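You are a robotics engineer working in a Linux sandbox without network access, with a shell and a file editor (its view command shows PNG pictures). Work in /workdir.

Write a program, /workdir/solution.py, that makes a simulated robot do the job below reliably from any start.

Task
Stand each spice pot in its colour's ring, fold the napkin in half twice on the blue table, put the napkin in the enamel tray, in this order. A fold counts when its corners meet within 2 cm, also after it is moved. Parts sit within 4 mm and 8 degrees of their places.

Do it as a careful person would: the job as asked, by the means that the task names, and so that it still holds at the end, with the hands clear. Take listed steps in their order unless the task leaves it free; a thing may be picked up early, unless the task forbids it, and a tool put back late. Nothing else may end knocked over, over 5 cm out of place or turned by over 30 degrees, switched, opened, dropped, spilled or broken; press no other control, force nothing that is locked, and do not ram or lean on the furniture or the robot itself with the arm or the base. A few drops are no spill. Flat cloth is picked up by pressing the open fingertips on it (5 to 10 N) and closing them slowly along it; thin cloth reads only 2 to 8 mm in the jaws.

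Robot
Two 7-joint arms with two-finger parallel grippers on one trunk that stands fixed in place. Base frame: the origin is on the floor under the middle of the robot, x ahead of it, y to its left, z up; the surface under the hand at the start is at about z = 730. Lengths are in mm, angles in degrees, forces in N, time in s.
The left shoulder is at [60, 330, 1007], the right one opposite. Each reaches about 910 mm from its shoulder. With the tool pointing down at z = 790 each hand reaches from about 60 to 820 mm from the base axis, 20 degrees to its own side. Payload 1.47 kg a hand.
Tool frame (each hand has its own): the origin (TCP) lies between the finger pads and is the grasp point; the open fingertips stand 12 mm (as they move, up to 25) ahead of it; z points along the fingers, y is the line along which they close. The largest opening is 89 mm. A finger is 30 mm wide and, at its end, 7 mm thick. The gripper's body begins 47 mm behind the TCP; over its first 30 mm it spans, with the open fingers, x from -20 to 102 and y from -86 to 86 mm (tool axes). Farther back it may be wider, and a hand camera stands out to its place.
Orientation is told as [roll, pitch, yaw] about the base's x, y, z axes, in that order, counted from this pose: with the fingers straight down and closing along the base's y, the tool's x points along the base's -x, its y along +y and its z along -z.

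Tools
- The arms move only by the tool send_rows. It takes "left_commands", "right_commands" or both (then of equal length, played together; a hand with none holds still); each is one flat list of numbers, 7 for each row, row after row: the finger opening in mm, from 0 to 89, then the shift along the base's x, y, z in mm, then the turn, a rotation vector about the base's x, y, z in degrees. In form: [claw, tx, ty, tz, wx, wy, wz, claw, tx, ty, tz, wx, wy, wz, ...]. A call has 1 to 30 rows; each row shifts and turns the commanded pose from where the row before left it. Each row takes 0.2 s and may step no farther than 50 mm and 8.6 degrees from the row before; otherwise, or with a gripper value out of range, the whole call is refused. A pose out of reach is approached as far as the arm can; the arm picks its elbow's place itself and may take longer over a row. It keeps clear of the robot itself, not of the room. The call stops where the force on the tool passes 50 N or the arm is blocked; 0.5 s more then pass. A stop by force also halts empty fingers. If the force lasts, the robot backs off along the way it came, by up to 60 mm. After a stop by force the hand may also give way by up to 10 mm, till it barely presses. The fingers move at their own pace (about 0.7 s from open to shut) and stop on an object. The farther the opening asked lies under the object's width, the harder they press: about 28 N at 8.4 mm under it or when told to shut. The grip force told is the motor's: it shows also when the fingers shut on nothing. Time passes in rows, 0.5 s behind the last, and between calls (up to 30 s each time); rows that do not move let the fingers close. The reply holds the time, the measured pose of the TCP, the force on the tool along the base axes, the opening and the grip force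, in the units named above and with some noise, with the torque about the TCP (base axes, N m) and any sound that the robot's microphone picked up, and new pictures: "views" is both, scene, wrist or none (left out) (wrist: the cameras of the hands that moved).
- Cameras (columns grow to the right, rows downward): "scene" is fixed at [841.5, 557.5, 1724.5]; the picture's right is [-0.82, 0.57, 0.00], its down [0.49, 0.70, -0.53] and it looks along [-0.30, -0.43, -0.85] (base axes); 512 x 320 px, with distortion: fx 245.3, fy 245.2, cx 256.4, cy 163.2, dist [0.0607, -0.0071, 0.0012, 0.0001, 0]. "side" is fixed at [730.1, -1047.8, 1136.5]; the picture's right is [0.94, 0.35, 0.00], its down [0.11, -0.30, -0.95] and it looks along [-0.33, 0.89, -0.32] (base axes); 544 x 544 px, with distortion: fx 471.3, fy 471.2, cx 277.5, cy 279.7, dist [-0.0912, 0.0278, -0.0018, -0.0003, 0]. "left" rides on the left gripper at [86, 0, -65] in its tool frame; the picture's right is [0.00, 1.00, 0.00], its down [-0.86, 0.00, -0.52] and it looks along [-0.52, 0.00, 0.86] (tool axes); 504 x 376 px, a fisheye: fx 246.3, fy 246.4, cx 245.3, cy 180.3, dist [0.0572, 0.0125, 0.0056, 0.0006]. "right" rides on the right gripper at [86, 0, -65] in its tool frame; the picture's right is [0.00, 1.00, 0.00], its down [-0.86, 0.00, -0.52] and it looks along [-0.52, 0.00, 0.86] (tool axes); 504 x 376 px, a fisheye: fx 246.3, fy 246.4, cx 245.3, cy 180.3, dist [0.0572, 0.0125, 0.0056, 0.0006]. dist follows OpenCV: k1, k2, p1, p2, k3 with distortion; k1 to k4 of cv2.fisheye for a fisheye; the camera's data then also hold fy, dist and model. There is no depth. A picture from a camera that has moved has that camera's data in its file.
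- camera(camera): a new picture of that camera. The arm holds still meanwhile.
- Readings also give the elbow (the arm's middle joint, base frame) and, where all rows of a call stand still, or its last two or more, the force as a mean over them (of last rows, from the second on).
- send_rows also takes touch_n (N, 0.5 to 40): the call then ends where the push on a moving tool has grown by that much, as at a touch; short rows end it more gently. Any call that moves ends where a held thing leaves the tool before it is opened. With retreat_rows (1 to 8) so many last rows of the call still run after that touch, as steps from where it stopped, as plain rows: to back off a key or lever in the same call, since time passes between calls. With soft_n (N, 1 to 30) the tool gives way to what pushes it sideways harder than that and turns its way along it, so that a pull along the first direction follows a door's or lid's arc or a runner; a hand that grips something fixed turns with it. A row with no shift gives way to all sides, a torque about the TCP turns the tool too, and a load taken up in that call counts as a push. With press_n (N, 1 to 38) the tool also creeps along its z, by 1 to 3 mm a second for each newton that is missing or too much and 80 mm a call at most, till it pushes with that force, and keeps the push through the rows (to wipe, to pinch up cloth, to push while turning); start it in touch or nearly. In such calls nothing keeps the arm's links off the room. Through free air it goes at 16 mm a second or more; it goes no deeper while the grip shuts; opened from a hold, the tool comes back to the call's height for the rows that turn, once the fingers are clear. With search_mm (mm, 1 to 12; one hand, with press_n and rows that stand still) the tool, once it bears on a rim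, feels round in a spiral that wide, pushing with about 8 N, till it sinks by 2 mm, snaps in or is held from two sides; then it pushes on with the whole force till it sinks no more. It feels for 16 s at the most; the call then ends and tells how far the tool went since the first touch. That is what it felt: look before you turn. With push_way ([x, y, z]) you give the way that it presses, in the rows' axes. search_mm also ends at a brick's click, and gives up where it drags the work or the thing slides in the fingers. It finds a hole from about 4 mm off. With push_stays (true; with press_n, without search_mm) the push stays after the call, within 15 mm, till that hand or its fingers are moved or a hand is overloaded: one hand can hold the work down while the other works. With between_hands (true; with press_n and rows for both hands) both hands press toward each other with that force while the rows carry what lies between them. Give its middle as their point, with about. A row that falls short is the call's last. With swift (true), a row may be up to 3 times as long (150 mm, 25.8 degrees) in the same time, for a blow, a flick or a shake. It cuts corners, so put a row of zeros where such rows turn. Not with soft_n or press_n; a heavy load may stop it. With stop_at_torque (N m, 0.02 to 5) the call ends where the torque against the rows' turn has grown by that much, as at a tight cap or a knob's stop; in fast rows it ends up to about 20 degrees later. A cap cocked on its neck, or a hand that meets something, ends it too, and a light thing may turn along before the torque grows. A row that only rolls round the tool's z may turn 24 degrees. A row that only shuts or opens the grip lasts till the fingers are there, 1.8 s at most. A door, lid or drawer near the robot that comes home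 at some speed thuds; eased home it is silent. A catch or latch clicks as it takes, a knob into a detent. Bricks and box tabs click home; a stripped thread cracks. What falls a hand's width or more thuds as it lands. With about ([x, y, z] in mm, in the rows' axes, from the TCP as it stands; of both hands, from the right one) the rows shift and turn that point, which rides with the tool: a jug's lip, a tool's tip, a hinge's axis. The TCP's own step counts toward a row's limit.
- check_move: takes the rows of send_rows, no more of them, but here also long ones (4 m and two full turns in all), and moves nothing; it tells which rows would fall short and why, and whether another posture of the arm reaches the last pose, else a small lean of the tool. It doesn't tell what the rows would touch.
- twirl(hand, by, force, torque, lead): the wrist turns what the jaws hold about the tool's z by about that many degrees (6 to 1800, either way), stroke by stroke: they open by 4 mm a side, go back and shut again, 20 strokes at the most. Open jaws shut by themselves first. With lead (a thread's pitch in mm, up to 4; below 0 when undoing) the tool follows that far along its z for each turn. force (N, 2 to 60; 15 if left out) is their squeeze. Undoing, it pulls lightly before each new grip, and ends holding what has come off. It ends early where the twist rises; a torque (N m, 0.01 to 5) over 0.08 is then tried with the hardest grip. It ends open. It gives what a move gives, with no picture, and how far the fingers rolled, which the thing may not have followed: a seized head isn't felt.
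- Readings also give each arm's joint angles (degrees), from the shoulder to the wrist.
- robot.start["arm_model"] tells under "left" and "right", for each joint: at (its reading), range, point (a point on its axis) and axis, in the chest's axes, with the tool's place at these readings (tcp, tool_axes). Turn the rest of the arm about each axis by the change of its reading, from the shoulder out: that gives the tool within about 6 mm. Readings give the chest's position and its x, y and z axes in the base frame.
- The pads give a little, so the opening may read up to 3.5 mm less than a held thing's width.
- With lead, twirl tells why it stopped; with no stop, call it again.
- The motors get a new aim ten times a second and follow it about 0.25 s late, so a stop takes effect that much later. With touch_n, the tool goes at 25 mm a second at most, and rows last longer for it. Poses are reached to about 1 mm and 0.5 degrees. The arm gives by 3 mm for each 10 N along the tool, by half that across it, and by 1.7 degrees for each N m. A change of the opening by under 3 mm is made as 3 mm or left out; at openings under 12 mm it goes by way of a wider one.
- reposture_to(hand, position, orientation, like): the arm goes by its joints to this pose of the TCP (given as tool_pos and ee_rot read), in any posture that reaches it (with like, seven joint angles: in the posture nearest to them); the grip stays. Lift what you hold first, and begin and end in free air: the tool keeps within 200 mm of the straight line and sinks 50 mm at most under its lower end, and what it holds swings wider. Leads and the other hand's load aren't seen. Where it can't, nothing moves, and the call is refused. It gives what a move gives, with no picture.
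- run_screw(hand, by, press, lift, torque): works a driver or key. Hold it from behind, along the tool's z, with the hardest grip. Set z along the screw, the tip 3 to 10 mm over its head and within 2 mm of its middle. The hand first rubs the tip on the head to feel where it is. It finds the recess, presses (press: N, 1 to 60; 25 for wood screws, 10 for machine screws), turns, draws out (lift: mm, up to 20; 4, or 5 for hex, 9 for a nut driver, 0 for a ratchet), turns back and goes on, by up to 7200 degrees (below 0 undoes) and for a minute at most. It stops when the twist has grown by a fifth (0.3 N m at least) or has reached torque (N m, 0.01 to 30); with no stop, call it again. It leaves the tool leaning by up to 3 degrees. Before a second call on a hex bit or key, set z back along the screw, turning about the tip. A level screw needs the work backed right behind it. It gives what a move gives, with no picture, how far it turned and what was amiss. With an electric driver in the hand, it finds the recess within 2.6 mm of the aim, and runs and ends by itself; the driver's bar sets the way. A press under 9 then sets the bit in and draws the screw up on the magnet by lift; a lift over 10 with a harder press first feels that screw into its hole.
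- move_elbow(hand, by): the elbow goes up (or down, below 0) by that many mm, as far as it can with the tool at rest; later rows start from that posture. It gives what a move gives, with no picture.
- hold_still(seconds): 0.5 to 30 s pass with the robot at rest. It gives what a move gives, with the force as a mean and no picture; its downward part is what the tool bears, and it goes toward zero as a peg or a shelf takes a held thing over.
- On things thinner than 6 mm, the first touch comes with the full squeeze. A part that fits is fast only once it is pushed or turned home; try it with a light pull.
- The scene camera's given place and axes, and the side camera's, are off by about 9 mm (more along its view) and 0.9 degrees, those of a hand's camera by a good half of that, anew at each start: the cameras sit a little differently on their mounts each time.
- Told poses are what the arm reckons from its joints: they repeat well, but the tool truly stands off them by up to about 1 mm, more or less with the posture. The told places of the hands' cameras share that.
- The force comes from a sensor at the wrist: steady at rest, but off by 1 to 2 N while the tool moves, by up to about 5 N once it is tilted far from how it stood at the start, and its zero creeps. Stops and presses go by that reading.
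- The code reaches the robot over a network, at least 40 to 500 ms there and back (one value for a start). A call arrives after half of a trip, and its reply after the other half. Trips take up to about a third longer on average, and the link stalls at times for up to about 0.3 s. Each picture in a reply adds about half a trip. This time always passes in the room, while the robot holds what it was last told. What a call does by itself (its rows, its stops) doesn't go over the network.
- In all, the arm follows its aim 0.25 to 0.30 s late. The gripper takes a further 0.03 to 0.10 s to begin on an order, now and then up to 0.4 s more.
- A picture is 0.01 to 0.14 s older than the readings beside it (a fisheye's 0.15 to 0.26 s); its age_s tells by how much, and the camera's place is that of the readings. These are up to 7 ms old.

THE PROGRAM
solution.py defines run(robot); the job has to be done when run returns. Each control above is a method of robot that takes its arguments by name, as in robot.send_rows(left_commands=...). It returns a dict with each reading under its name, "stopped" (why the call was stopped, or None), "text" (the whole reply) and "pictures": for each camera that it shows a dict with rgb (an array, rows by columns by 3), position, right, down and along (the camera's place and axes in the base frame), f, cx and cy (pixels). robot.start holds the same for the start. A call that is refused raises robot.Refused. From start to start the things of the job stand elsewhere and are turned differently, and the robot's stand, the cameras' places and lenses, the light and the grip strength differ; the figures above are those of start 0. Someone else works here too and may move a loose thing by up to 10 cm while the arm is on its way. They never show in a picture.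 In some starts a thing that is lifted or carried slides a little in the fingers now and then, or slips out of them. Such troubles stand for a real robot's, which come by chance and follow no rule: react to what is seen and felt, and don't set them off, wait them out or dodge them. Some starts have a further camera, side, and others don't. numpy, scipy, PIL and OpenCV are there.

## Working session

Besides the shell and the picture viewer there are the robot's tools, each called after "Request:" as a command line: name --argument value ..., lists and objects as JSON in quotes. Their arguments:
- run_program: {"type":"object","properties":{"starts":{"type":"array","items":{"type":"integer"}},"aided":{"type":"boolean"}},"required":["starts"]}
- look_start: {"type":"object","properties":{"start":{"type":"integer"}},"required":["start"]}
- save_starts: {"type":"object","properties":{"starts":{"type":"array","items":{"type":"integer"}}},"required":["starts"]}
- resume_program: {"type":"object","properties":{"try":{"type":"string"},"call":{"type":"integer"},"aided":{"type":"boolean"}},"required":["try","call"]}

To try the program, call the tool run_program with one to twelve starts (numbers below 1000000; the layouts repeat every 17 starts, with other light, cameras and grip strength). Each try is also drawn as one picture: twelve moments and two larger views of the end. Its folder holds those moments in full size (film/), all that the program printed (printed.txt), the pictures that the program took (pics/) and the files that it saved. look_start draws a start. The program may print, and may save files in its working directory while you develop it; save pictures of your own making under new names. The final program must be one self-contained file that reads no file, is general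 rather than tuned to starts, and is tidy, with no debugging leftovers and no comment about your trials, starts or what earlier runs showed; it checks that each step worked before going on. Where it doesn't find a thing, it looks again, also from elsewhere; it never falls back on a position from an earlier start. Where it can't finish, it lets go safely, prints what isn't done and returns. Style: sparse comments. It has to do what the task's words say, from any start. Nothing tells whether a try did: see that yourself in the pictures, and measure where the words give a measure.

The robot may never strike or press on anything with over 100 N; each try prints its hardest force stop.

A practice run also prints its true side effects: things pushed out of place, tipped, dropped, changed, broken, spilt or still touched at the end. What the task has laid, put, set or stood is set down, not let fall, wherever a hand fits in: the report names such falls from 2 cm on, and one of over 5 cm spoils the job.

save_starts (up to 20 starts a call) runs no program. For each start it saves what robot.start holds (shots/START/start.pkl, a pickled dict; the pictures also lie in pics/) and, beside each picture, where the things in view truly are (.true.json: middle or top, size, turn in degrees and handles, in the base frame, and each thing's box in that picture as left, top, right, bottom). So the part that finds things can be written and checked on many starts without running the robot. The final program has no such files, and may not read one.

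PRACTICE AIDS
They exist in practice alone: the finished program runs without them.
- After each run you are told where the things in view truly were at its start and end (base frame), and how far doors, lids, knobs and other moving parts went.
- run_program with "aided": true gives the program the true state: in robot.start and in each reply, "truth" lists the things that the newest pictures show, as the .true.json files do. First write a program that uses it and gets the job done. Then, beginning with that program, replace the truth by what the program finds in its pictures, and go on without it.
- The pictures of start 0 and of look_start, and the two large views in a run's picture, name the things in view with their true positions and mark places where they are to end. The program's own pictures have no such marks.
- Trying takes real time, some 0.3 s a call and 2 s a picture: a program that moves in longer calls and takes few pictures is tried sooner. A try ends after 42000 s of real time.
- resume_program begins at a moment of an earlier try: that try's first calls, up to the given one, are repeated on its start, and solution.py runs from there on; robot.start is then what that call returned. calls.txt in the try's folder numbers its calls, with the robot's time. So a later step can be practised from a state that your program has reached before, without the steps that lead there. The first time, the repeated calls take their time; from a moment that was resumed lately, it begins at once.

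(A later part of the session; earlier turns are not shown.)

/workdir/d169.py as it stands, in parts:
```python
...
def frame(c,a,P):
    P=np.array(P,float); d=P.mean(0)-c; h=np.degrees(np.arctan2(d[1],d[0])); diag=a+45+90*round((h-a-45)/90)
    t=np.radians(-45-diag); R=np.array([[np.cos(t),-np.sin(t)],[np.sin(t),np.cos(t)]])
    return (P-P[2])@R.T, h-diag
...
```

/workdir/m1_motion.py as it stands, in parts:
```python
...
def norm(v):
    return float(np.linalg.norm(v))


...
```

Request:
run_program --starts '[2048,2049,2050,2051,2052,2053,2054,2055,2056,2057,2058,2059]'

```text
start 2048: the program ran to its end; ended at 775 s after 384 calls; force stops 0; side effects: none; picture: runs/172_start2048/film.png
truly, at the start (base frame, mm): spice stand middle [463.0, -309.0, 743.0], turned 7.0 degrees; salt pot middle [652.0, -610.0, 758.0], turned -149.0 degrees; pepper pot middle [482.0, -529.0, 758.0], turned -37.0 degrees; chilli pot middle [557.0, -586.0, 758.0], turned 148.0 degrees; turmeric pot middle [560.0, -439.0, 758.0], turned -60.0 degrees; coriander pot middle [583.0, -658.0, 758.0], turned 180.0 degrees; cumin pot middle [417.0, -495.0, 758.0], turned -132.0 degrees; ginger pot middle [371.0, -621.0, 758.0], turned 168.0 degrees; cloves pot middle [270.0, -444.0, 758.0], turned 153.0 degrees; napkin middle [588.0, 308.0, 749.0], its own corners [[506.0, 398.0, 735.0], [484.0, 191.0, 735.0], [654.0, 193.0, 735.0], [681.0, 412.0, 735.0]], 39% lying open; blue table top [640.0, -105.0, 730.0], turned -90.0 degrees; linen tray top [590.0, 306.0, 734.0], turned -89.0 degrees; yellow t-shirt middle [730.0, -97.0, 763.0], its own corners (two of the hem, then the upper outer ends) [[677.0, -176.0, 732.0], [657.0, -1.0, 735.0], [725.0, -30.0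, 731.0], [733.0, -119.0, 731.0]], the middle of its top edge [747.0, -33.0, 732.0], 18% lying open; enamel tray middle [590.0, 306.0, 742.0], turned -89.0 degrees; folded teal t-shirt middle [778.0, -412.0, 761.0], turned -89.0 degrees
truly, at the end (base frame, mm): spice stand middle [463.0, -309.0, 743.0], turned 7.0 degrees; salt pot middle [517.0, -302.0, 770.0], turned 154.0 degrees; pepper pot middle [491.0, -262.0, 770.0], turned -43.0 degrees; chilli pot middle [444.0, -258.0, 770.0], turned -164.0 degrees; turmeric pot middle [412.0, -292.0, 770.0], turned 26.0 degrees; coriander pot middle [418.0, -338.0, 770.0], turned 152.0 degrees; cumin pot middle [458.0, -363.0, 770.0], turned -113.0 degrees; ginger pot middle [502.0, -347.0, 770.0], turned -82.0 degrees; cloves pot middle [463.0, -309.0, 770.0], turned -175.0 degrees; napkin middle [590.0, 313.0, 740.0], its own corners [[682.0, 242.0, 738.0], [672.0, 239.0, 736.0], [675.0, 239.0, 736.0], [674.0, 244.0, 735.0]], 25% lying open; blue table top [640.0, -105.0, 730.0], turned -90.0 degrees; linen tray top [592.0, 305.0, 734.0], turned -89.0 degrees; enamel tray middle [592.0, 305.0, 742.0], turned -89.0 degrees
Trouble: a pot was lost on its way
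Done.

start 2049: the program ran to its end; ended at 750 s after 436 calls; force stops 0; side effects: none; picture: runs/172_start2049/film.png
truly, at the start (base frame, mm): spice stand middle [365.0, -83.0, 743.0], turned -75.0 degrees; salt pot middle [629.0, -449.0, 758.0], turned 20.0 degrees; pepper pot middle [495.0, -322.0, 758.0], turned -151.0 degrees; chilli pot middle [564.0, -317.0, 758.0], turned -179.0 degrees; turmeric pot middle [564.0, -450.0, 758.0], turned -147.0 degrees; coriander pot middle [709.0, -468.0, 758.0], turned 117.0 degrees; cumin pot middle [386.0, -358.0, 758.0], turned 105.0 degrees; ginger pot middle [588.0, -542.0, 758.0], turned -155.0 degrees; cloves pot middle [785.0, -541.0, 758.0], turned -26.0 degrees; napkin middle [664.0, 390.0, 749.0], its own corners [[614.0, 502.0, 735.0], [529.0, 312.0, 735.0], [691.0, 260.0, 735.0], [785.0, 460.0, 735.0]], 39% lying open; blue table top [640.0, 45.0, 730.0], turned -90.0 degrees; linen tray top [666.0, 388.0, 734.0], turned -107.0 degrees; yellow t-shirt middle [730.0, 53.0, 763.0], its own corners (two of the hem, then the upper outer ends) [[677.0, -26.0, 732.0], [657.0, 149.0, 735.0], [725.0, 120.0, 731.0], [733.0, 31.0, 731.0]], the middle of its top edge [747.0, 117.0, 732.0], 18% lying open
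truly, at the end (base frame, mm): spice stand middle [364.0, -119.0, 743.0], turned -76.0 degrees; salt pot middle [377.0, -173.0, 770.0], turned 46.0 degrees; pepper pot middle [413.0, -142.0, 770.0], turned -87.0 degrees; chilli pot middle [412.0, -95.0, 770.0], turned -63.0 degrees; turmeric pot middle [374.0, -66.0, 770.0], turned -146.0 degrees; coriander pot middle [329.0, -78.0, 770.0], turned 168.0 degrees; cumin pot middle [310.0, -120.0, 770.0], turned -159.0 degrees; ginger pot middle [331.0, -162.0, 770.0], turned -170.0 degrees; cloves pot middle [363.0, -120.0, 770.0], turned 65.0 degrees; napkin middle [663.0, 387.0, 739.0], its own corners [[716.0, 286.0, 736.0], [711.0, 282.0, 736.0], [710.0, 281.0, 735.0], [716.0, 290.0, 735.0]], 25% lying open; blue table top [640.0, 45.0, 730.0], turned -90.0 degrees; linen tray top [664.0, 388.0, 734.0], turned -108.0 degrees; inner sleeve middle [470.0, -665.0, 767.0], turned 0.0 degrees; enamel tray middle [664.0, 388.0, 742.0], turned -108.0 degrees
Trouble: the spice stand was not found again
Done.

start 2050: the program ran to its end; ended at 746 s after 403 calls; force stops 0; side effects: none; picture: runs/172_start2050/film.png
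truly, at the start (base frame, mm): spice stand middle [487.0, -155.0, 743.0], turned 67.0 degrees; salt pot middle [493.0, -525.0, 758.0], turned -35.0 degrees; pepper pot middle [563.0, -297.0, 758.0], turned -160.0 degrees; chilli pot middle [433.0, -417.0, 758.0], turned 91.0 degrees; turmeric pot middle [613.0, -416.0, 758.0], turned 52.0 degrees; coriander pot middle [672.0, -536.0, 758.0], turned 140.0 degrees; cumin pot middle [825.0, -444.0, 758.0], turned -40.0 degrees; ginger pot middle [737.0, -421.0, 758.0], turned 19.0 degrees; cloves pot middle [504.0, -387.0, 758.0], turned -124.0 degrees; napkin middle [450.0, 314.0, 749.0], its own corners [[403.0, 427.0, 735.0], [314.0, 239.0, 735.0], [474.0, 184.0, 735.0], [573.0, 381.0, 735.0]], 39% lying open; blue table top [640.0, 45.0, 730.0], turned -90.0 degrees; linen tray top [452.0, 312.0, 734.0], turned -109.0 degrees; enamel tray middle [452.0, 312.0, 742.0], turned -109.0 degrees; folded teal t-shirt middle [778.0, -262.0, 761.0], turned -89.0 degrees; yellow t-shirt middle [730.0, 53.0, 763.0], its own corners (two of the hem, then the upper outer ends) [[677.0, -26.0, 732.0], [657.0, 149.0, 735.0], [725.0, 120.0, 731.0], [733.0, 31.0, 731.0]], the middle of its top edge [747.0, 117.0, 732.0], 18% lying open; folded teal t-shirt middle [789.0, -269.0, 740.0], turned -91.0 degrees
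truly, at the end (base frame, mm): spice stand middle [488.0, -153.0, 743.0], turned 66.0 degrees; salt pot middle [510.0, -104.0, 770.0], turned -32.0 degrees; pepper pot middle [462.0, -106.0, 770.0], turned -136.0 degrees; chilli pot middle [434.0, -143.0, 770.0], turned -176.0 degrees; turmeric pot middle [447.0, -188.0, 770.0], turned 14.0 degrees; coriander pot middle [490.0, -207.0, 770.0], turned 158.0 degrees; cumin pot middle [532.0, -186.0, 770.0], turned 21.0 degrees; ginger pot middle [540.0, -140.0, 770.0], turned 132.0 degrees; cloves pot middle [489.0, -153.0, 770.0], turned -95.0 degrees; napkin middle [460.0, 319.0, 740.0], its own corners [[528.0, 224.0, 741.0], [511.0, 220.0, 736.0], [514.0, 216.0, 735.0], [517.0, 224.0, 735.0]], 25% lying open; blue table top [640.0, 45.0, 730.0], turned -90.0 degrees; linen tray top [452.0, 311.0, 734.0], turned -109.0 degrees; enamel tray middle [452.0, 311.0, 742.0], turned -109.0 degrees; inner sleeve middle [470.0, -665.0, 767.0], turned 0.0 degrees
Trouble: a pinch caught no cloth
Done.

start 2051: the program ran to its end; ended at 632 s after 364 calls; force stops 0; side effects: none; picture: runs/172_start2051/film.png
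truly, at the start (base frame, mm): spice stand middle [595.0, -375.0, 743.0], turned -90.0 degrees; salt pot middle [752.0, -620.0, 758.0], turned -123.0 degrees; pepper pot middle [365.0, -244.0, 758.0], turned -104.0 degrees; chilli pot middle [606.0, -520.0, 758.0], turned 17.0 degrees; turmeric pot middle [734.0, -553.0, 758.0], turned 53.0 degrees; coriander pot middle [649.0, -611.0, 758.0], turned 162.0 degrees; cumin pot middle [360.0, -448.0, 758.0], turned 61.0 degrees; ginger pot middle [509.0, -485.0, 758.0], turned 86.0 degrees; cloves pot middle [585.0, -646.0, 758.0], turned 98.0 degrees; napkin middle [527.0, 268.0, 749.0], its own corners [[471.0, 377.0, 735.0], [397.0, 182.0, 735.0], [561.0, 140.0, 735.0], [643.0, 345.0, 735.0]], 39% lying open; blue table top [690.0, -55.0, 730.0], turned -90.0 degrees; linen tray top [529.0, 266.0, 734.0], turned -104.0 degrees; enamel tray middle [529.0, 266.0, 742.0], turned -104.0 degrees; inner sleeve middle [520.0, -765.0, 767.0], turned 0.0 degrees; yellow t-shirt middle [780.0, -47.0, 763.0], its own corners (two of the hem, then the upper outer ends) [[727.0, -126.0, 732.0], [707.0, 49.0, 735.0], [775.0, 20.0, 731.0], [783.0, -69.0, 731.0]], the middle of its top edge [797.0, 17.0, 732.0], 18% lying open; flame spreader middle [505.0, -860.0, 743.0], turned 0.0 degrees
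truly, at the end (base frame, mm): spice stand middle [595.0, -375.0, 743.0], turned -90.0 degrees; salt pot middle [595.0, -430.0, 770.0], turned -100.0 degrees; pepper pot middle [637.0, -409.0, 770.0], turned -69.0 degrees; chilli pot middle [648.0, -363.0, 770.0], turned -42.0 degrees; turmeric pot middle [617.0, -326.0, 770.0], turned 45.0 degrees; coriander pot middle [572.0, -327.0, 770.0], turned -146.0 degrees; cumin pot middle [542.0, -364.0, 770.0], turned 159.0 degrees; ginger pot middle [553.0, -410.0, 770.0], turned 53.0 degrees; cloves pot middle [594.0, -375.0, 770.0], turned 124.0 degrees; napkin middle [521.0, 274.0, 740.0], its own corners [[587.0, 178.0, 739.0], [578.0, 175.0, 736.0], [575.0, 176.0, 735.0], [577.0, 182.0, 735.0]], 25% lying open; blue table top [690.0, -55.0, 730.0], turned -90.0 degrees; linen tray top [529.0, 264.0, 734.0], turned -104.0 degrees; enamel tray middle [529.0, 264.0, 742.0], turned -104.0 degrees
truly, parts that move: door lever turns from 0 (shut) to 40 (open) degrees: -0 at the start, -0 to -0 on the way, -0 at the end
Done.

start 2052: the program ran to its end; ended at 632 s after 347 calls; force stops 0; side effects: none; picture: runs/172_start2052/film.png
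truly, at the start (base frame, mm): spice stand middle [512.0, -254.0, 743.0], turned 102.0 degrees; salt pot middle [549.0, -406.0, 758.0], turned 82.0 degrees; pepper pot middle [543.0, -460.0, 758.0], turned 177.0 degrees; chilli pot middle [603.0, -410.0, 758.0], turned 174.0 degrees; turmeric pot middle [553.0, -550.0, 758.0], turned 121.0 degrees; coriander pot middle [692.0, -162.0, 758.0], turned -168.0 degrees; cumin pot middle [686.0, -345.0, 758.0], turned 179.0 degrees; ginger pot middle [694.0, -509.0, 758.0], turned 121.0 degrees; cloves pot middle [712.0, -441.0, 758.0], turned 38.0 degrees; napkin middle [657.0, 420.0, 749.0], its own corners [[624.0, 538.0, 735.0], [513.0, 362.0, 735.0], [665.0, 288.0, 735.0], [787.0, 473.0, 735.0]], 39% lying open; blue table top [740.0, 45.0, 730.0], turned -90.0 degrees; linen tray top [659.0, 418.0, 734.0], turned -116.0 degrees; enamel tray middle [659.0, 418.0, 742.0], turned -116.0 degrees
truly, at the end (base frame, mm): spice stand middle [512.0, -255.0, 743.0], turned 102.0 degrees; salt pot middle [501.0, -201.0, 770.0], turned 102.0 degrees; pepper pot middle [463.0, -231.0, 770.0], turned -59.0 degrees; chilli pot middle [464.0, -277.0, 770.0], turned 117.0 degrees; turmeric pot middle [499.0, -307.0, 770.0], turned 161.0 degrees; coriander pot middle [544.0, -298.0, 770.0], turned -146.0 degrees; cumin pot middle [565.0, -257.0, 770.0], turned -90.0 degrees; ginger pot middle [548.0, -214.0, 770.0], turned 98.0 degrees; cloves pot middle [512.0, -255.0, 770.0], turned 56.0 degrees; napkin middle [651.0, 420.0, 739.0], its own corners [[687.0, 310.0, 740.0], [678.0, 308.0, 737.0], [679.0, 311.0, 736.0], [681.0, 313.0, 735.0]], 26% lying open; blue table top [740.0, 45.0, 730.0], turned -90.0 degrees; linen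 tray top [661.0, 417.0, 734.0], turned -116.0 degrees; enamel tray middle [661.0, 417.0, 742.0], turned -116.0 degrees; inner sleeve middle [570.0, -665.0, 767.0], turned 0.0 degrees
Done.

start 2053: the program ran to its end; ended at 670 s after 349 calls; force stops 0; side effects: none; picture: runs/172_start2053/film.png
truly, at the start (base frame, mm): spice stand middle [417.0, -263.0, 743.0], turned -81.0 degrees; salt pot middle [539.0, -377.0, 758.0], turned 176.0 degrees; pepper pot middle [856.0, -465.0, 758.0], turned 2.0 degrees; chilli pot middle [788.0, -598.0, 758.0], turned 139.0 degrees; turmeric pot middle [568.0, -492.0, 758.0], turned 66.0 degrees; coriander pot middle [636.0, -505.0, 758.0], turned 23.0 degrees; cumin pot middle [630.0, -433.0, 758.0], turned 44.0 degrees; ginger pot middle [567.0, -432.0, 758.0], turned -78.0 degrees; cloves pot middle [570.0, -147.0, 758.0], turned -159.0 degrees; napkin middle [519.0, 296.0, 749.0], its own corners [[436.0, 386.0, 735.0], [416.0, 179.0, 735.0], [586.0, 182.0, 735.0], [610.0, 402.0, 735.0]], 39% lying open; blue table top [690.0, -5.0, 730.0], turned -90.0 degrees; linen tray top [521.0, 295.0, 734.0], turned -88.0 degrees; enamel tray middle [521.0, 295.0, 742.0], turned -88.0 degrees
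truly, at the end (base frame, mm): spice stand middle [418.0, -263.0, 743.0], turned -81.0 degrees; salt pot middle [425.0, -317.0, 770.0], turned -169.0 degrees; pepper pot middle [465.0, -288.0, 770.0], turned 73.0 degrees; chilli pot middle [467.0, -243.0, 770.0], turned 76.0 degrees; turmeric pot middle [433.0, -211.0, 770.0], turned 67.0 degrees; coriander pot middle [387.0, -219.0, 770.0], turned 75.0 degrees; cumin pot middle [364.0, -260.0, 770.0], turned 125.0 degrees; ginger pot middle [382.0, -303.0, 770.0], turned -67.0 degrees; cloves pot middle [418.0, -263.0, 770.0], turned -168.0 degrees; napkin middle [522.0, 298.0, 739.0], its own corners [[607.0, 228.0, 738.0], [598.0, 220.0, 736.0], [605.0, 214.0, 735.0], [610.0, 219.0, 735.0]], 27% lying open; blue table top [690.0, -5.0, 730.0], turned -90.0 degrees; linen tray top [521.0, 295.0, 734.0], turned -89.0 degrees; enamel tray middle [521.0, 295.0, 742.0], turned -89.0 degrees; inner sleeve middle [520.0, -715.0, 767.0], turned 0.0 degrees
Done.

start 2054: the program ran to its end; ended at 774 s after 376 calls; force stops 0; side effects: none; picture: runs/172_start2054/film.png
truly, at the start (base frame, mm): spice stand middle [465.0, -260.0, 743.0], turned 150.0 degrees; salt pot middle [462.0, -659.0, 758.0], turned -158.0 degrees; pepper pot middle [386.0, -478.0, 758.0], turned -132.0 degrees; chilli pot middle [533.0, -596.0, 758.0], turned -97.0 degrees; turmeric pot middle [460.0, -597.0, 758.0], turned 39.0 degrees; coriander pot middle [786.0, -590.0, 758.0], turned 30.0 degrees; cumin pot middle [587.0, -623.0, 758.0], turned 132.0 degrees; ginger pot middle [628.0, -682.0, 758.0], turned 129.0 degrees; cloves pot middle [640.0, -557.0, 758.0], turned 179.0 degrees; napkin middle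 [691.0, 187.0, 749.0], its own corners [[624.0, 290.0, 735.0], [571.0, 88.0, 735.0], [738.0, 64.0, 735.0], [799.0, 276.0, 735.0]], 39% lying open; blue table top [690.0, -105.0, 730.0], turned -90.0 degrees; linen tray top [693.0, 186.0, 734.0], turned -98.0 degrees; enamel tray middle [693.0, 186.0, 742.0], turned -98.0 degrees; yellow t-shirt middle [780.0, -97.0, 763.0], its own corners (two of the hem, then the upper outer ends) [[727.0, -176.0, 732.0], [707.0, -1.0, 735.0], [775.0, -30.0, 731.0], [783.0, -119.0, 731.0]], the middle of its top edge [797.0, -33.0, 732.0], 18% lying open
truly, at the end (base frame, mm): spice stand middle [465.0, -260.0, 743.0], turned 150.0 degrees; salt pot middle [419.0, -233.0, 770.0], turned -44.0 degrees; pepper pot middle [415.0, -279.0, 770.0], turned -176.0 degrees; chilli pot middle [450.0, -312.0, 770.0], turned -85.0 degrees; turmeric pot middle [495.0, -305.0, 770.0], turned 107.0 degrees; coriander pot middle [519.0, -264.0, 770.0], turned 135.0 degrees; cumin pot middle [503.0, -221.0, 770.0], turned 117.0 degrees; ginger pot middle [458.0, -207.0, 770.0], turned 168.0 degrees; cloves pot middle [465.0, -261.0, 770.0], turned -150.0 degrees; napkin middle [692.0, 191.0, 740.0], its own corners [[765.0, 108.0, 747.0], [750.0, 97.0, 737.0], [756.0, 95.0, 736.0], [756.0, 99.0, 735.0]], 26% lying open; blue table top [690.0, -105.0, 730.0], turned -90.0 degrees; linen tray top [691.0, 185.0, 734.0], turned -99.0 degrees; door lever middle [9.0, 682.0, 1021.0], turned to -0.0 degrees (shut 0.0, open 40.0)
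truly, parts that move: door lever turns from 0 (shut) to 40 (open) degrees: -0 at the start, -0 to -0 on the way, -0 at the end
Done.

start 2055: the program ran to its end; ended at 692 s after 366 calls; force stops 0; side effects: none; picture: runs/172_start2055/film.png
truly, at the start (base frame, mm): spice stand middle [650.0, -391.0, 743.0], turned -77.0 degrees; salt pot middle [413.0, -524.0, 758.0], turned 95.0 degrees; pepper pot middle [519.0, -329.0, 758.0], turned -123.0 degrees; chilli pot middle [714.0, -636.0, 758.0], turned 126.0 degrees; turmeric pot middle [543.0, -541.0, 758.0], turned 133.0 degrees; coriander pot middle [630.0, -660.0, 758.0], turned -19.0 degrees; cumin pot middle [616.0, -544.0, 758.0], turned 2.0 degrees; ginger pot middle [800.0, -594.0, 758.0], turned -154.0 degrees; cloves pot middle [716.0, -559.0, 758.0], turned 58.0 degrees; napkin middle [636.0, 306.0, 749.0], its own corners [[569.0, 408.0, 735.0], [516.0, 207.0, 735.0], [684.0, 183.0, 735.0], [744.0, 395.0, 735.0]], 39% lying open; blue table top [740.0, -55.0, 730.0], turned -90.0 degrees; linen tray top [638.0, 304.0, 734.0], turned -98.0 degrees; enamel tray middle [638.0, 304.0, 742.0], turned -98.0 degrees; folded teal t-shirt middle [878.0, -362.0, 761.0], turned -89.0 degrees; folded teal t-shirt middle [889.0, -369.0, 740.0], turned -91.0 degrees
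truly, at the end (base frame, mm): spice stand middle [650.0, -391.0, 743.0], turned -77.0 degrees; salt pot middle [661.0, -444.0, 770.0], turned 136.0 degrees; pepper pot middle [699.0, -414.0, 770.0], turned -56.0 degrees; chilli pot middle [698.0, -368.0, 770.0], turned 87.0 degrees; turmeric pot middle [663.0, -337.0, 770.0], turned 144.0 degrees; coriander pot middle [617.0, -348.0, 770.0], turned 95.0 degrees; cumin pot middle [596.0, -391.0, 770.0], turned -67.0 degrees; ginger pot middle [616.0, -433.0, 770.0], turned -174.0 degrees; cloves pot middle [649.0, -391.0, 770.0], turned 71.0 degrees; napkin middle [633.0, 315.0, 740.0], its own corners [[705.0, 226.0, 737.0], [697.0, 225.0, 737.0], [697.0, 219.0, 736.0], [699.0, 224.0, 735.0]], 25% lying open; blue table top [740.0, -55.0, 730.0], turned -90.0 degrees; linen tray top [639.0, 308.0, 734.0], turned -98.0 degrees; enamel tray middle [639.0, 308.0, 742.0], turned -98.0 degrees; door lever middle [59.0, 732.0, 1021.0], turned to -0.0 degrees (shut 0.0, open 40.0)
truly, parts that move: door lever turns from 0 (shut) to 40 (open) degrees: -0 at the start, -0 to -0 on the way, -0 at the end
Done.

start 2056: the program ran to its end; ended at 603 s after 332 calls; force stops 0; side effects: none; picture: runs/172_start2056/film.png
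truly, at the start (base frame, mm): spice stand middle [515.0, -252.0, 743.0], turned -7.0 degrees; salt pot middle [471.0, -522.0, 758.0], turned 3.0 degrees; pepper pot middle [625.0, -544.0, 758.0], turned 117.0 degrees; chilli pot middle [393.0, -359.0, 758.0], turned -164.0 degrees; turmeric pot middle [545.0, -506.0, 758.0], turned -131.0 degrees; coriander pot middle [652.0, -609.0, 758.0], turned 18.0 degrees; cumin pot middle [405.0, -569.0, 758.0], turned -68.0 degrees; ginger pot middle [550.0, -565.0, 758.0], turned 7.0 degrees; cloves pot middle [822.0, -533.0, 758.0], turned 72.0 degrees; napkin middle [525.0, 279.0, 749.0], its own corners [[441.0, 368.0, 735.0], [423.0, 161.0, 735.0], [593.0, 166.0, 735.0], [615.0, 386.0, 735.0]], 39% lying open; blue table top [640.0, -55.0, 730.0], turned -90.0 degrees; linen tray top [527.0, 278.0, 734.0], turned -88.0 degrees; enamel tray middle [527.0, 278.0, 742.0], turned -88.0 degrees; yellow t-shirt middle [730.0, -47.0, 763.0], its own corners (two of the hem, then the upper outer ends) [[677.0, -126.0, 732.0], [657.0, 49.0, 735.0], [725.0, 20.0, 731.0], [733.0, -69.0, 731.0]], the middle of its top edge [747.0, 17.0, 732.0], 18% lying open; folded teal t-shirt middle [778.0, -362.0, 761.0], turned -89.0 degrees; inner sleeve middle [470.0, -765.0, 767.0], turned 0.0 degrees
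truly, at the end (base frame, mm): spice stand middle [515.0, -252.0, 743.0], turned -7.0 degrees; salt pot middle [568.0, -259.0, 770.0], turned 110.0 degrees; pepper pot middle [553.0, -216.0, 770.0], turned 92.0 degrees; chilli pot middle [509.0, -200.0, 770.0], turned -153.0 degrees; turmeric pot middle [469.0, -223.0, 770.0], turned -58.0 degrees; coriander pot middle [463.0, -271.0, 770.0], turned -28.0 degrees; cumin pot middle [496.0, -304.0, 770.0], turned -53.0 degrees; ginger pot middle [542.0, -300.0, 770.0], turned 94.0 degrees; cloves pot middle [515.0, -253.0, 770.0], turned 96.0 degrees; napkin middle [518.0, 278.0, 738.0], its own corners [[608.0, 203.0, 737.0], [600.0, 197.0, 735.0], [596.0, 198.0, 735.0], [597.0, 201.0, 735.0]], 26% lying open; blue table top [640.0, -55.0, 730.0], turned -90.0 degrees; linen tray top [527.0, 277.0, 734.0], turned -88.0 degrees; enamel tray middle [527.0, 277.0, 742.0], turned -88.0 degrees
truly, parts that move: door lever turns from 0 (shut) to 40 (open) degrees: -0 at the start, -0 to -0 on the way, -0 at the end
Done.

start 2057: the program ran to its end; ended at 718 s after 362 calls; force stops 0; side effects: none; picture: runs/172_start2057/film.png
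truly, at the start (base frame, mm): spice stand middle [447.0, -171.0, 743.0], turned -123.0 degrees; salt pot middle [770.0, -473.0, 758.0], turned 158.0 degrees; pepper pot middle [609.0, -325.0, 758.0], turned -73.0 degrees; chilli pot middle [518.0, -535.0, 758.0], turned -17.0 degrees; turmeric pot middle [613.0, -380.0, 758.0], turned -84.0 degrees; coriander pot middle [519.0, -387.0, 758.0], turned -47.0 degrees; cumin pot middle [634.0, -497.0, 758.0], turned -143.0 degrees; ginger pot middle [623.0, -446.0, 758.0], turned 89.0 degrees; cloves pot middle [365.0, -483.0, 758.0], turned 134.0 degrees; napkin middle [670.0, 318.0, 749.0], its own corners [[560.0, 372.0, 735.0], [618.0, 172.0, 735.0], [775.0, 237.0, 735.0], [717.0, 450.0, 735.0]], 39% lying open; blue table top [640.0, -5.0, 730.0], turned -90.0 degrees; linen tray top [673.0, 318.0, 734.0], turned -67.0 degrees; enamel tray middle [673.0, 318.0, 742.0], turned -67.0 degrees; yellow t-shirt middle [730.0, 3.0, 763.0], its own corners (two of the hem, then the upper outer ends) [[677.0, -76.0, 732.0], [657.0, 99.0, 735.0], [725.0, 70.0, 731.0], [733.0, -19.0, 731.0]], the middle of its top edge [747.0, 67.0, 732.0], 18% lying open
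truly, at the end (base frame, mm): spice stand middle [446.0, -174.0, 743.0], turned -122.0 degrees; salt pot middle [416.0, -221.0, 770.0], turned 137.0 degrees; pepper pot middle [463.0, -226.0, 770.0], turned 6.0 degrees; chilli pot middle [496.0, -193.0, 770.0], turned 78.0 degrees; turmeric pot middle [492.0, -147.0, 770.0], turned -137.0 degrees; coriander pot middle [452.0, -122.0, 770.0], turned -46.0 degrees; cumin pot middle [408.0, -137.0, 770.0], turned -38.0 degrees; ginger pot middle [393.0, -181.0, 770.0], turned -133.0 degrees; cloves pot middle [446.0, -175.0, 770.0], turned -177.0 degrees; napkin middle [668.0, 312.0, 740.0], its own corners [[772.0, 266.0, 735.0], [766.0, 265.0, 736.0], [772.0, 259.0, 735.0], [771.0, 270.0, 735.0]], 25% lying open; blue table top [640.0, -5.0, 730.0], turned -90.0 degrees; linen tray top [672.0, 316.0, 734.0], turned -67.0 degrees; inner sleeve middle [470.0, -715.0, 767.0], turned 0.0 degrees; enamel tray middle [672.0, 316.0, 742.0], turned -67.0 degrees
Done.

start 2058: the program ran to its end; ended at 736 s after 361 calls; force stops 0; side effects: none; picture: runs/172_start2058/film.png
truly, at the start (base frame, mm): spice stand middle [430.0, -190.0, 743.0], turned -162.0 degrees; salt pot middle [369.0, -513.0, 758.0], turned 169.0 degrees; pepper pot middle [512.0, -602.0, 758.0], turned 67.0 degrees; chilli pot middle [677.0, -535.0, 758.0], turned 113.0 degrees; turmeric pot middle [590.0, -491.0, 758.0], turned 59.0 degrees; coriander pot middle [648.0, -642.0, 758.0], turned 180.0 degrees; cumin pot middle [545.0, -371.0, 758.0], turned -108.0 degrees; ginger pot middle [601.0, -375.0, 758.0], turned 157.0 degrees; cloves pot middle [387.0, -441.0, 758.0], turned -31.0 degrees; napkin middle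 [481.0, 248.0, 749.0], its own corners [[373.0, 306.0, 735.0], [423.0, 103.0, 735.0], [582.0, 163.0, 735.0], [532.0, 378.0, 735.0]], 39% lying open; blue table top [640.0, -55.0, 730.0], turned -90.0 degrees; linen tray top [484.0, 248.0, 734.0], turned -69.0 degrees; enamel tray middle [484.0, 248.0, 742.0], turned -69.0 degrees; yellow t-shirt middle [730.0, -47.0, 763.0], its own corners (two of the hem, then the upper outer ends) [[677.0, -126.0, 732.0], [657.0, 49.0, 735.0], [725.0, 20.0, 731.0], [733.0, -69.0, 731.0]], the middle of its top edge [747.0, 17.0, 732.0], 18% lying open; folded teal t-shirt middle [778.0, -362.0, 761.0], turned -89.0 degrees; folded teal t-shirt middle [789.0, -369.0, 740.0], turned -91.0 degrees
truly, at the end (base frame, mm): spice stand middle [430.0, -190.0, 743.0], turned -162.0 degrees; salt pot middle [378.0, -206.0, 770.0], turned -52.0 degrees; pepper pot middle [412.0, -241.0, 770.0], turned 78.0 degrees; chilli pot middle [458.0, -236.0, 770.0], turned 163.0 degrees; turmeric pot middle [484.0, -196.0, 770.0], turned 158.0 degrees; coriander pot middle [469.0, -152.0, 770.0], turned 161.0 degrees; cumin pot middle [424.0, -136.0, 770.0], turned -98.0 degrees; ginger pot middle [385.0, -160.0, 770.0], turned -142.0 degrees; cloves pot middle [430.0, -190.0, 770.0], turned 9.0 degrees; napkin middle [477.0, 251.0, 740.0], its own corners [[575.0, 204.0, 740.0], [573.0, 197.0, 738.0], [587.0, 208.0, 741.0], [586.0, 216.0, 735.0]], 26% lying open; blue table top [640.0, -55.0, 730.0], turned -90.0 degrees; linen tray top [483.0, 247.0, 734.0], turned -70.0 degrees; enamel tray middle [483.0, 247.0, 742.0], turned -70.0 degrees
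Done.

start 2059: the program ran to its end; ended at 971 s after 483 calls; force stops 0; side effects: none; picture: runs/172_start2059/film.png
truly, at the start (base frame, mm): spice stand middle [514.0, -298.0, 743.0], turned 176.0 degrees; salt pot middle [367.0, -503.0, 758.0], turned -76.0 degrees; pepper pot middle [532.0, -655.0, 758.0], turned 164.0 degrees; chilli pot middle [541.0, -731.0, 758.0], turned -15.0 degrees; turmeric pot middle [614.0, -700.0, 758.0], turned -127.0 degrees; coriander pot middle [454.0, -649.0, 758.0], turned 37.0 degrees; cumin pot middle [535.0, -518.0, 758.0], turned -99.0 degrees; ginger pot middle [603.0, -558.0, 758.0], turned 146.0 degrees; cloves pot middle [541.0, -454.0, 758.0], turned 142.0 degrees; napkin middle [522.0, 131.0, 749.0], its own corners [[462.0, 237.0, 735.0], [395.0, 40.0, 735.0], [561.0, 4.0, 735.0], [635.0, 212.0, 735.0]], 39% lying open; blue table top [640.0, -155.0, 730.0], turned -90.0 degrees; linen tray top [524.0, 129.0, 734.0], turned -102.0 degrees; inner sleeve middle [470.0, -865.0, 767.0], turned 0.0 degrees; enamel tray middle [524.0, 129.0, 742.0], turned -102.0 degrees; flame spreader middle [455.0, -960.0, 743.0], turned 0.0 degrees
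truly, at the end (base frame, mm): spice stand middle [513.0, -299.0, 743.0], turned 176.0 degrees; salt pot middle [460.0, -296.0, 770.0], turned 42.0 degrees; pepper pot middle [477.0, -339.0, 770.0], turned 151.0 degrees; chilli pot middle [521.0, -353.0, 770.0], turned 36.0 degrees; turmeric pot middle [560.0, -326.0, 770.0], turned -33.0 degrees; coriander pot middle [563.0, -278.0, 770.0], turned 8.0 degrees; cumin pot middle [529.0, -247.0, 770.0], turned -94.0 degrees; ginger pot middle [483.0, -254.0, 770.0], turned -157.0 degrees; cloves pot middle [513.0, -299.0, 770.0], turned -154.0 degrees; napkin middle [527.0, 140.0, 741.0], its own corners [[602.0, 47.0, 736.0], [594.0, 48.0, 736.0], [594.0, 46.0, 735.0], [596.0, 59.0, 735.0]], 24% lying open; blue table top [640.0, -155.0, 730.0], turned -90.0 degrees; linen tray top [522.0, 129.0, 734.0], turned -102.0 degrees; enamel tray middle [522.0, 129.0, 742.0], turned -102.0 degrees; door lever middle [-41.0, 632.0, 1021.0], turned to -0.0 degrees (shut 0.0, open 40.0)
truly, parts that move: door lever turns from 0 (shut) to 40 (open) degrees: -0 at the start, -0 to -0 on the way, -0 at the end
Trouble: a pot was lost on its way
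Trouble: a pinch caught no cloth
Done.
```

```bash
cd /workdir; cat > d172.py <<'E'
from d169 import frame,np
D={2048:([592,305],-89,[[682,242,738],[672,239,736],[675,239,736],[674,244,735]]),
2049:([664,388],-108,[[716,286,736],[711,282,736],[710,281,735],[716,290,735]]),
2050:([452,311],-109,[[528,224,741],[511,220,736],[514,216,735],[517,224,735]]),
2051:([529,264],-104,[[587,178,739],[578,175,736],[575,176,735],[577,182,735]]),
2052:([661,417],-116,[[687,310,740],[678,308,737],[679,311,736],[681,313,735]]),
2053:([521,295],-89,[[607,228,738],[598,220,736],[605,214,735],[610,219,735]]),
2054:([691,185],-99,[[765,108,747],[750,97,737],[756,95,736],[756,99,735]]),
2055:([639,308],-98,[[705,226,737],[697,225,737],[697,219,736],[699,224,735]]),
2056:([527,277],-88,[[608,203,737],[600,197,735],[596,198,735],[597,201,735]]),
2057:([672,316],-67,[[772,266,735],[766,265,736],[772,259,735],[771,270,735]]),
2058:([483,247],-70,[[575,204,740],[573,197,738],[587,208,741],[586,216,735]]),
2059:([522,129],-102,[[602,47,736],[594,48,736],[594,46,735],[596,59,735]])}
A=[]
for k,(c,a,P) in D.items():
    P=np.array(P); Q,off=frame(c,a,P[:,:2]); A.append(Q); print(k,Q.round().astype(int).tolist(),round(off),round(max(np.linalg.norm(p-q) for p in Q for q in Q),1),round(max(np.linalg.norm(p-q) for p in P for q in P),1))
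print(np.mean(A,0).round(1).tolist(),np.std(A,0).round(1).tolist())
E
python3 d172.py; cat d169.py | head -30; ls runs/172_start2058 runs/172_start2058/pics | tail -40; tail -75 runs/172_start2058/calls.txt | cut -c1-150
```

```text
2048 [[7, 3], [-3, 0], [0, 0], [-1, 5]] 7 10.4 10.6
2049 [[4, 7], [1, 1], [0, 0], [3, 10]] -1 10.8 10.8
2050 [[11, 12], [-4, 3], [0, 0], [0, 9]] 10 17.5 18.2
2051 [[11, 5], [3, 0], [0, 0], [0, 6]] -1 12.2 12.8
2052 [[8, 3], [0, -3], [0, 0], [1, 3]] -8 9.2 9.7
2053 [[2, 14], [-7, 6], [0, 0], [5, 5]] 2 14.1 14.5
2054 [[7, 14], [-6, 1], [0, 0], [-1, 4]] 2 18.6 21.1
2055 [[7, 8], [-1, 6], [0, 0], [1, 5]] -1 10.6 10.7
2056 [[12, 5], [4, -1], [0, 0], [1, 3]] -4 13.0 13.2
2057 [[3, 6], [-3, 8], [0, 0], [3, 11]] -5 11.0 11.0
2058 [[-13, 0], [-17, -6], [0, 0], [2, 8]] 2 23.0 23.2
2059 [[8, 3], [0, 2], [0, 0], [-1, 13]] 10 13.4 13.5
[[5.5, 6.6], [-2.8, 1.4], [0.0, 0.0], [1.2, 6.8]] [[6.2, 4.4], [5.3, 3.7], [0.0, 0.0], [1.7, 3.2]]
import numpy as np
D={2024:([484,246],-70,[[583,200],[581,196],[578,194],[578,197]]),
2025:([524,127],-102,[[607,54],[602,51],[606,49],[609,59]]),
2027:([493,370],-87,[[587,312],[581,307],[581,308],[583,320]]),
2028:([681,409],-64,[[788,384],[782,376],[783,377],[778,388]]),
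2029:([566,313],-122,[[639,219],[622,213],[613,210],[618,215]]),
2030:([681,398],-87,[[767,328],[758,319],[751,317],[753,324]]),
2031:([591,305],-89,[[687,238],[685,243],[682,242],[685,251]]),
2032:([664,388],-107,[[713,288],[707,291],[714,292],[717,302]]),
2033:([452,310],-109,[[502,216],[489,206],[481,210],[486,214]]),
2034:([530,265],-104,[[571,171],[565,164],[561,163],[563,167]]),
2035:([659,419],-116,[[719,327],[711,322],[704,321],[703,329]])}
def frame(c,a,P):
    P=np.array(P,float); d=P.mean(0)-c; h=np.degrees(np.arctan2(d[1],d[0])); diag=a+45+90*round((h-a-45)/90)
    t=np.radians(-45-diag); R=np.array([[np.cos(t),-np.sin(t)],[np.sin(t),np.cos(t)]])
    return (P-P[2])@R.T, h-diag
if __name__=='__main__':
    A=[]
    for k,(c,a,P) in D.items():
        Q,off=frame(c,a,P); A.append(Q); print(k,Q.round().astype(int).tolist(),round(off),round(max(np.linalg.norm(p-q) for p in Q for q in Q),1))
    print(np.mean(A,0).round(1).tolist(),np.std(A,0).round(1).tolist())
233_left.json
233_left.png
258_left.json
258_left.png
260_left.json
260_left.png
271_left.json
271_left.png
273_left.json
273_left.png
297_left.json
297_left.png
312_left.json
312_left.png
335_left.json
335_left.png
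344_left.json
344_left.png
347_left.json
347_left.png
349_left.json
349_left.png
362_left.json
362_left.png
364_left.json
364_left.png
375_left.json
375_left.png
377_left.json
377_left.png
392_left.json
392_left.png
394_left.json
394_left.png
396_left.json
396_left.png
406_left.json
406_left.png
410_right.json
410_right.png
287 566.6 s send_rows
288 567.7 s send_rows
289 570.5 s reposture_to
290 570.9 s camera
291 575.7 s reposture_to
292 580.9 s reposture_to
293 584.4 s send_rows
294 590.3 s send_rows
295 592.0 s send_rows
296 595.6 s send_rows
297 597.9 s send_rows
298 598.3 s camera
299 599.9 s send_rows
300 603.8 s send_rows
301 604.2 s camera
302 609.7 s send_rows
303 610.0 s camera
304 611.5 s send_rows
305 615.1 s send_rows
306 616.8 s send_rows
307 621.5 s send_rows
308 623.0 s send_rows
309 624.3 s send_rows
310 629.5 s reposture_to
311 630.7 s send_rows
312 632.2 s send_rows
313 633.2 s send_rows
314 635.8 s reposture_to
315 636.1 s camera
316 642.0 s reposture_to
317 642.3 s camera
318 644.1 s send_rows
319 646.3 s send_rows
320 647.9 s send_rows
321 650.2 s send_rows
322 651.6 s send_rows
323 653.2 s send_rows
324 654.9 s send_rows
325 656.0 s send_rows
326 658.6 s reposture_to
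327 659.0 s camera
328 661.4 s reposture_to
329 661.8 s camera
330 663.8 s reposture_to
331 665.0 s send_rows
332 667.0 s send_rows
333 668.9 s send_rows
334 679.1 s send_rows
335 681.4 s send_rows
336 688.4 s send_rows
337 691.1 s send_rows
338 694.5 s send_rows
339 695.6 s send_rows
340 697.3 s send_rows
341 698.3 s send_rows
342 702.0 s reposture_to
343 702.4 s camera
344 705.1 s reposture_to
345 705.4 s camera
346 709.0 s reposture_to
347 709.4 s camera
348 711.3 s send_rows
349 713.5 s send_rows
350 715.2 s send_rows
351 718.6 s send_rows
352 720.1 s send_rows
353 721.7 s send_rows
354 723.4 s send_rows
355 724.4 s send_rows
356 727.1 s reposture_to
357 727.5 s camera
358 730.5 s reposture_to
359 733.2 s reposture_to
360 733.5 s camera
361 736.3 s reposture_to
```

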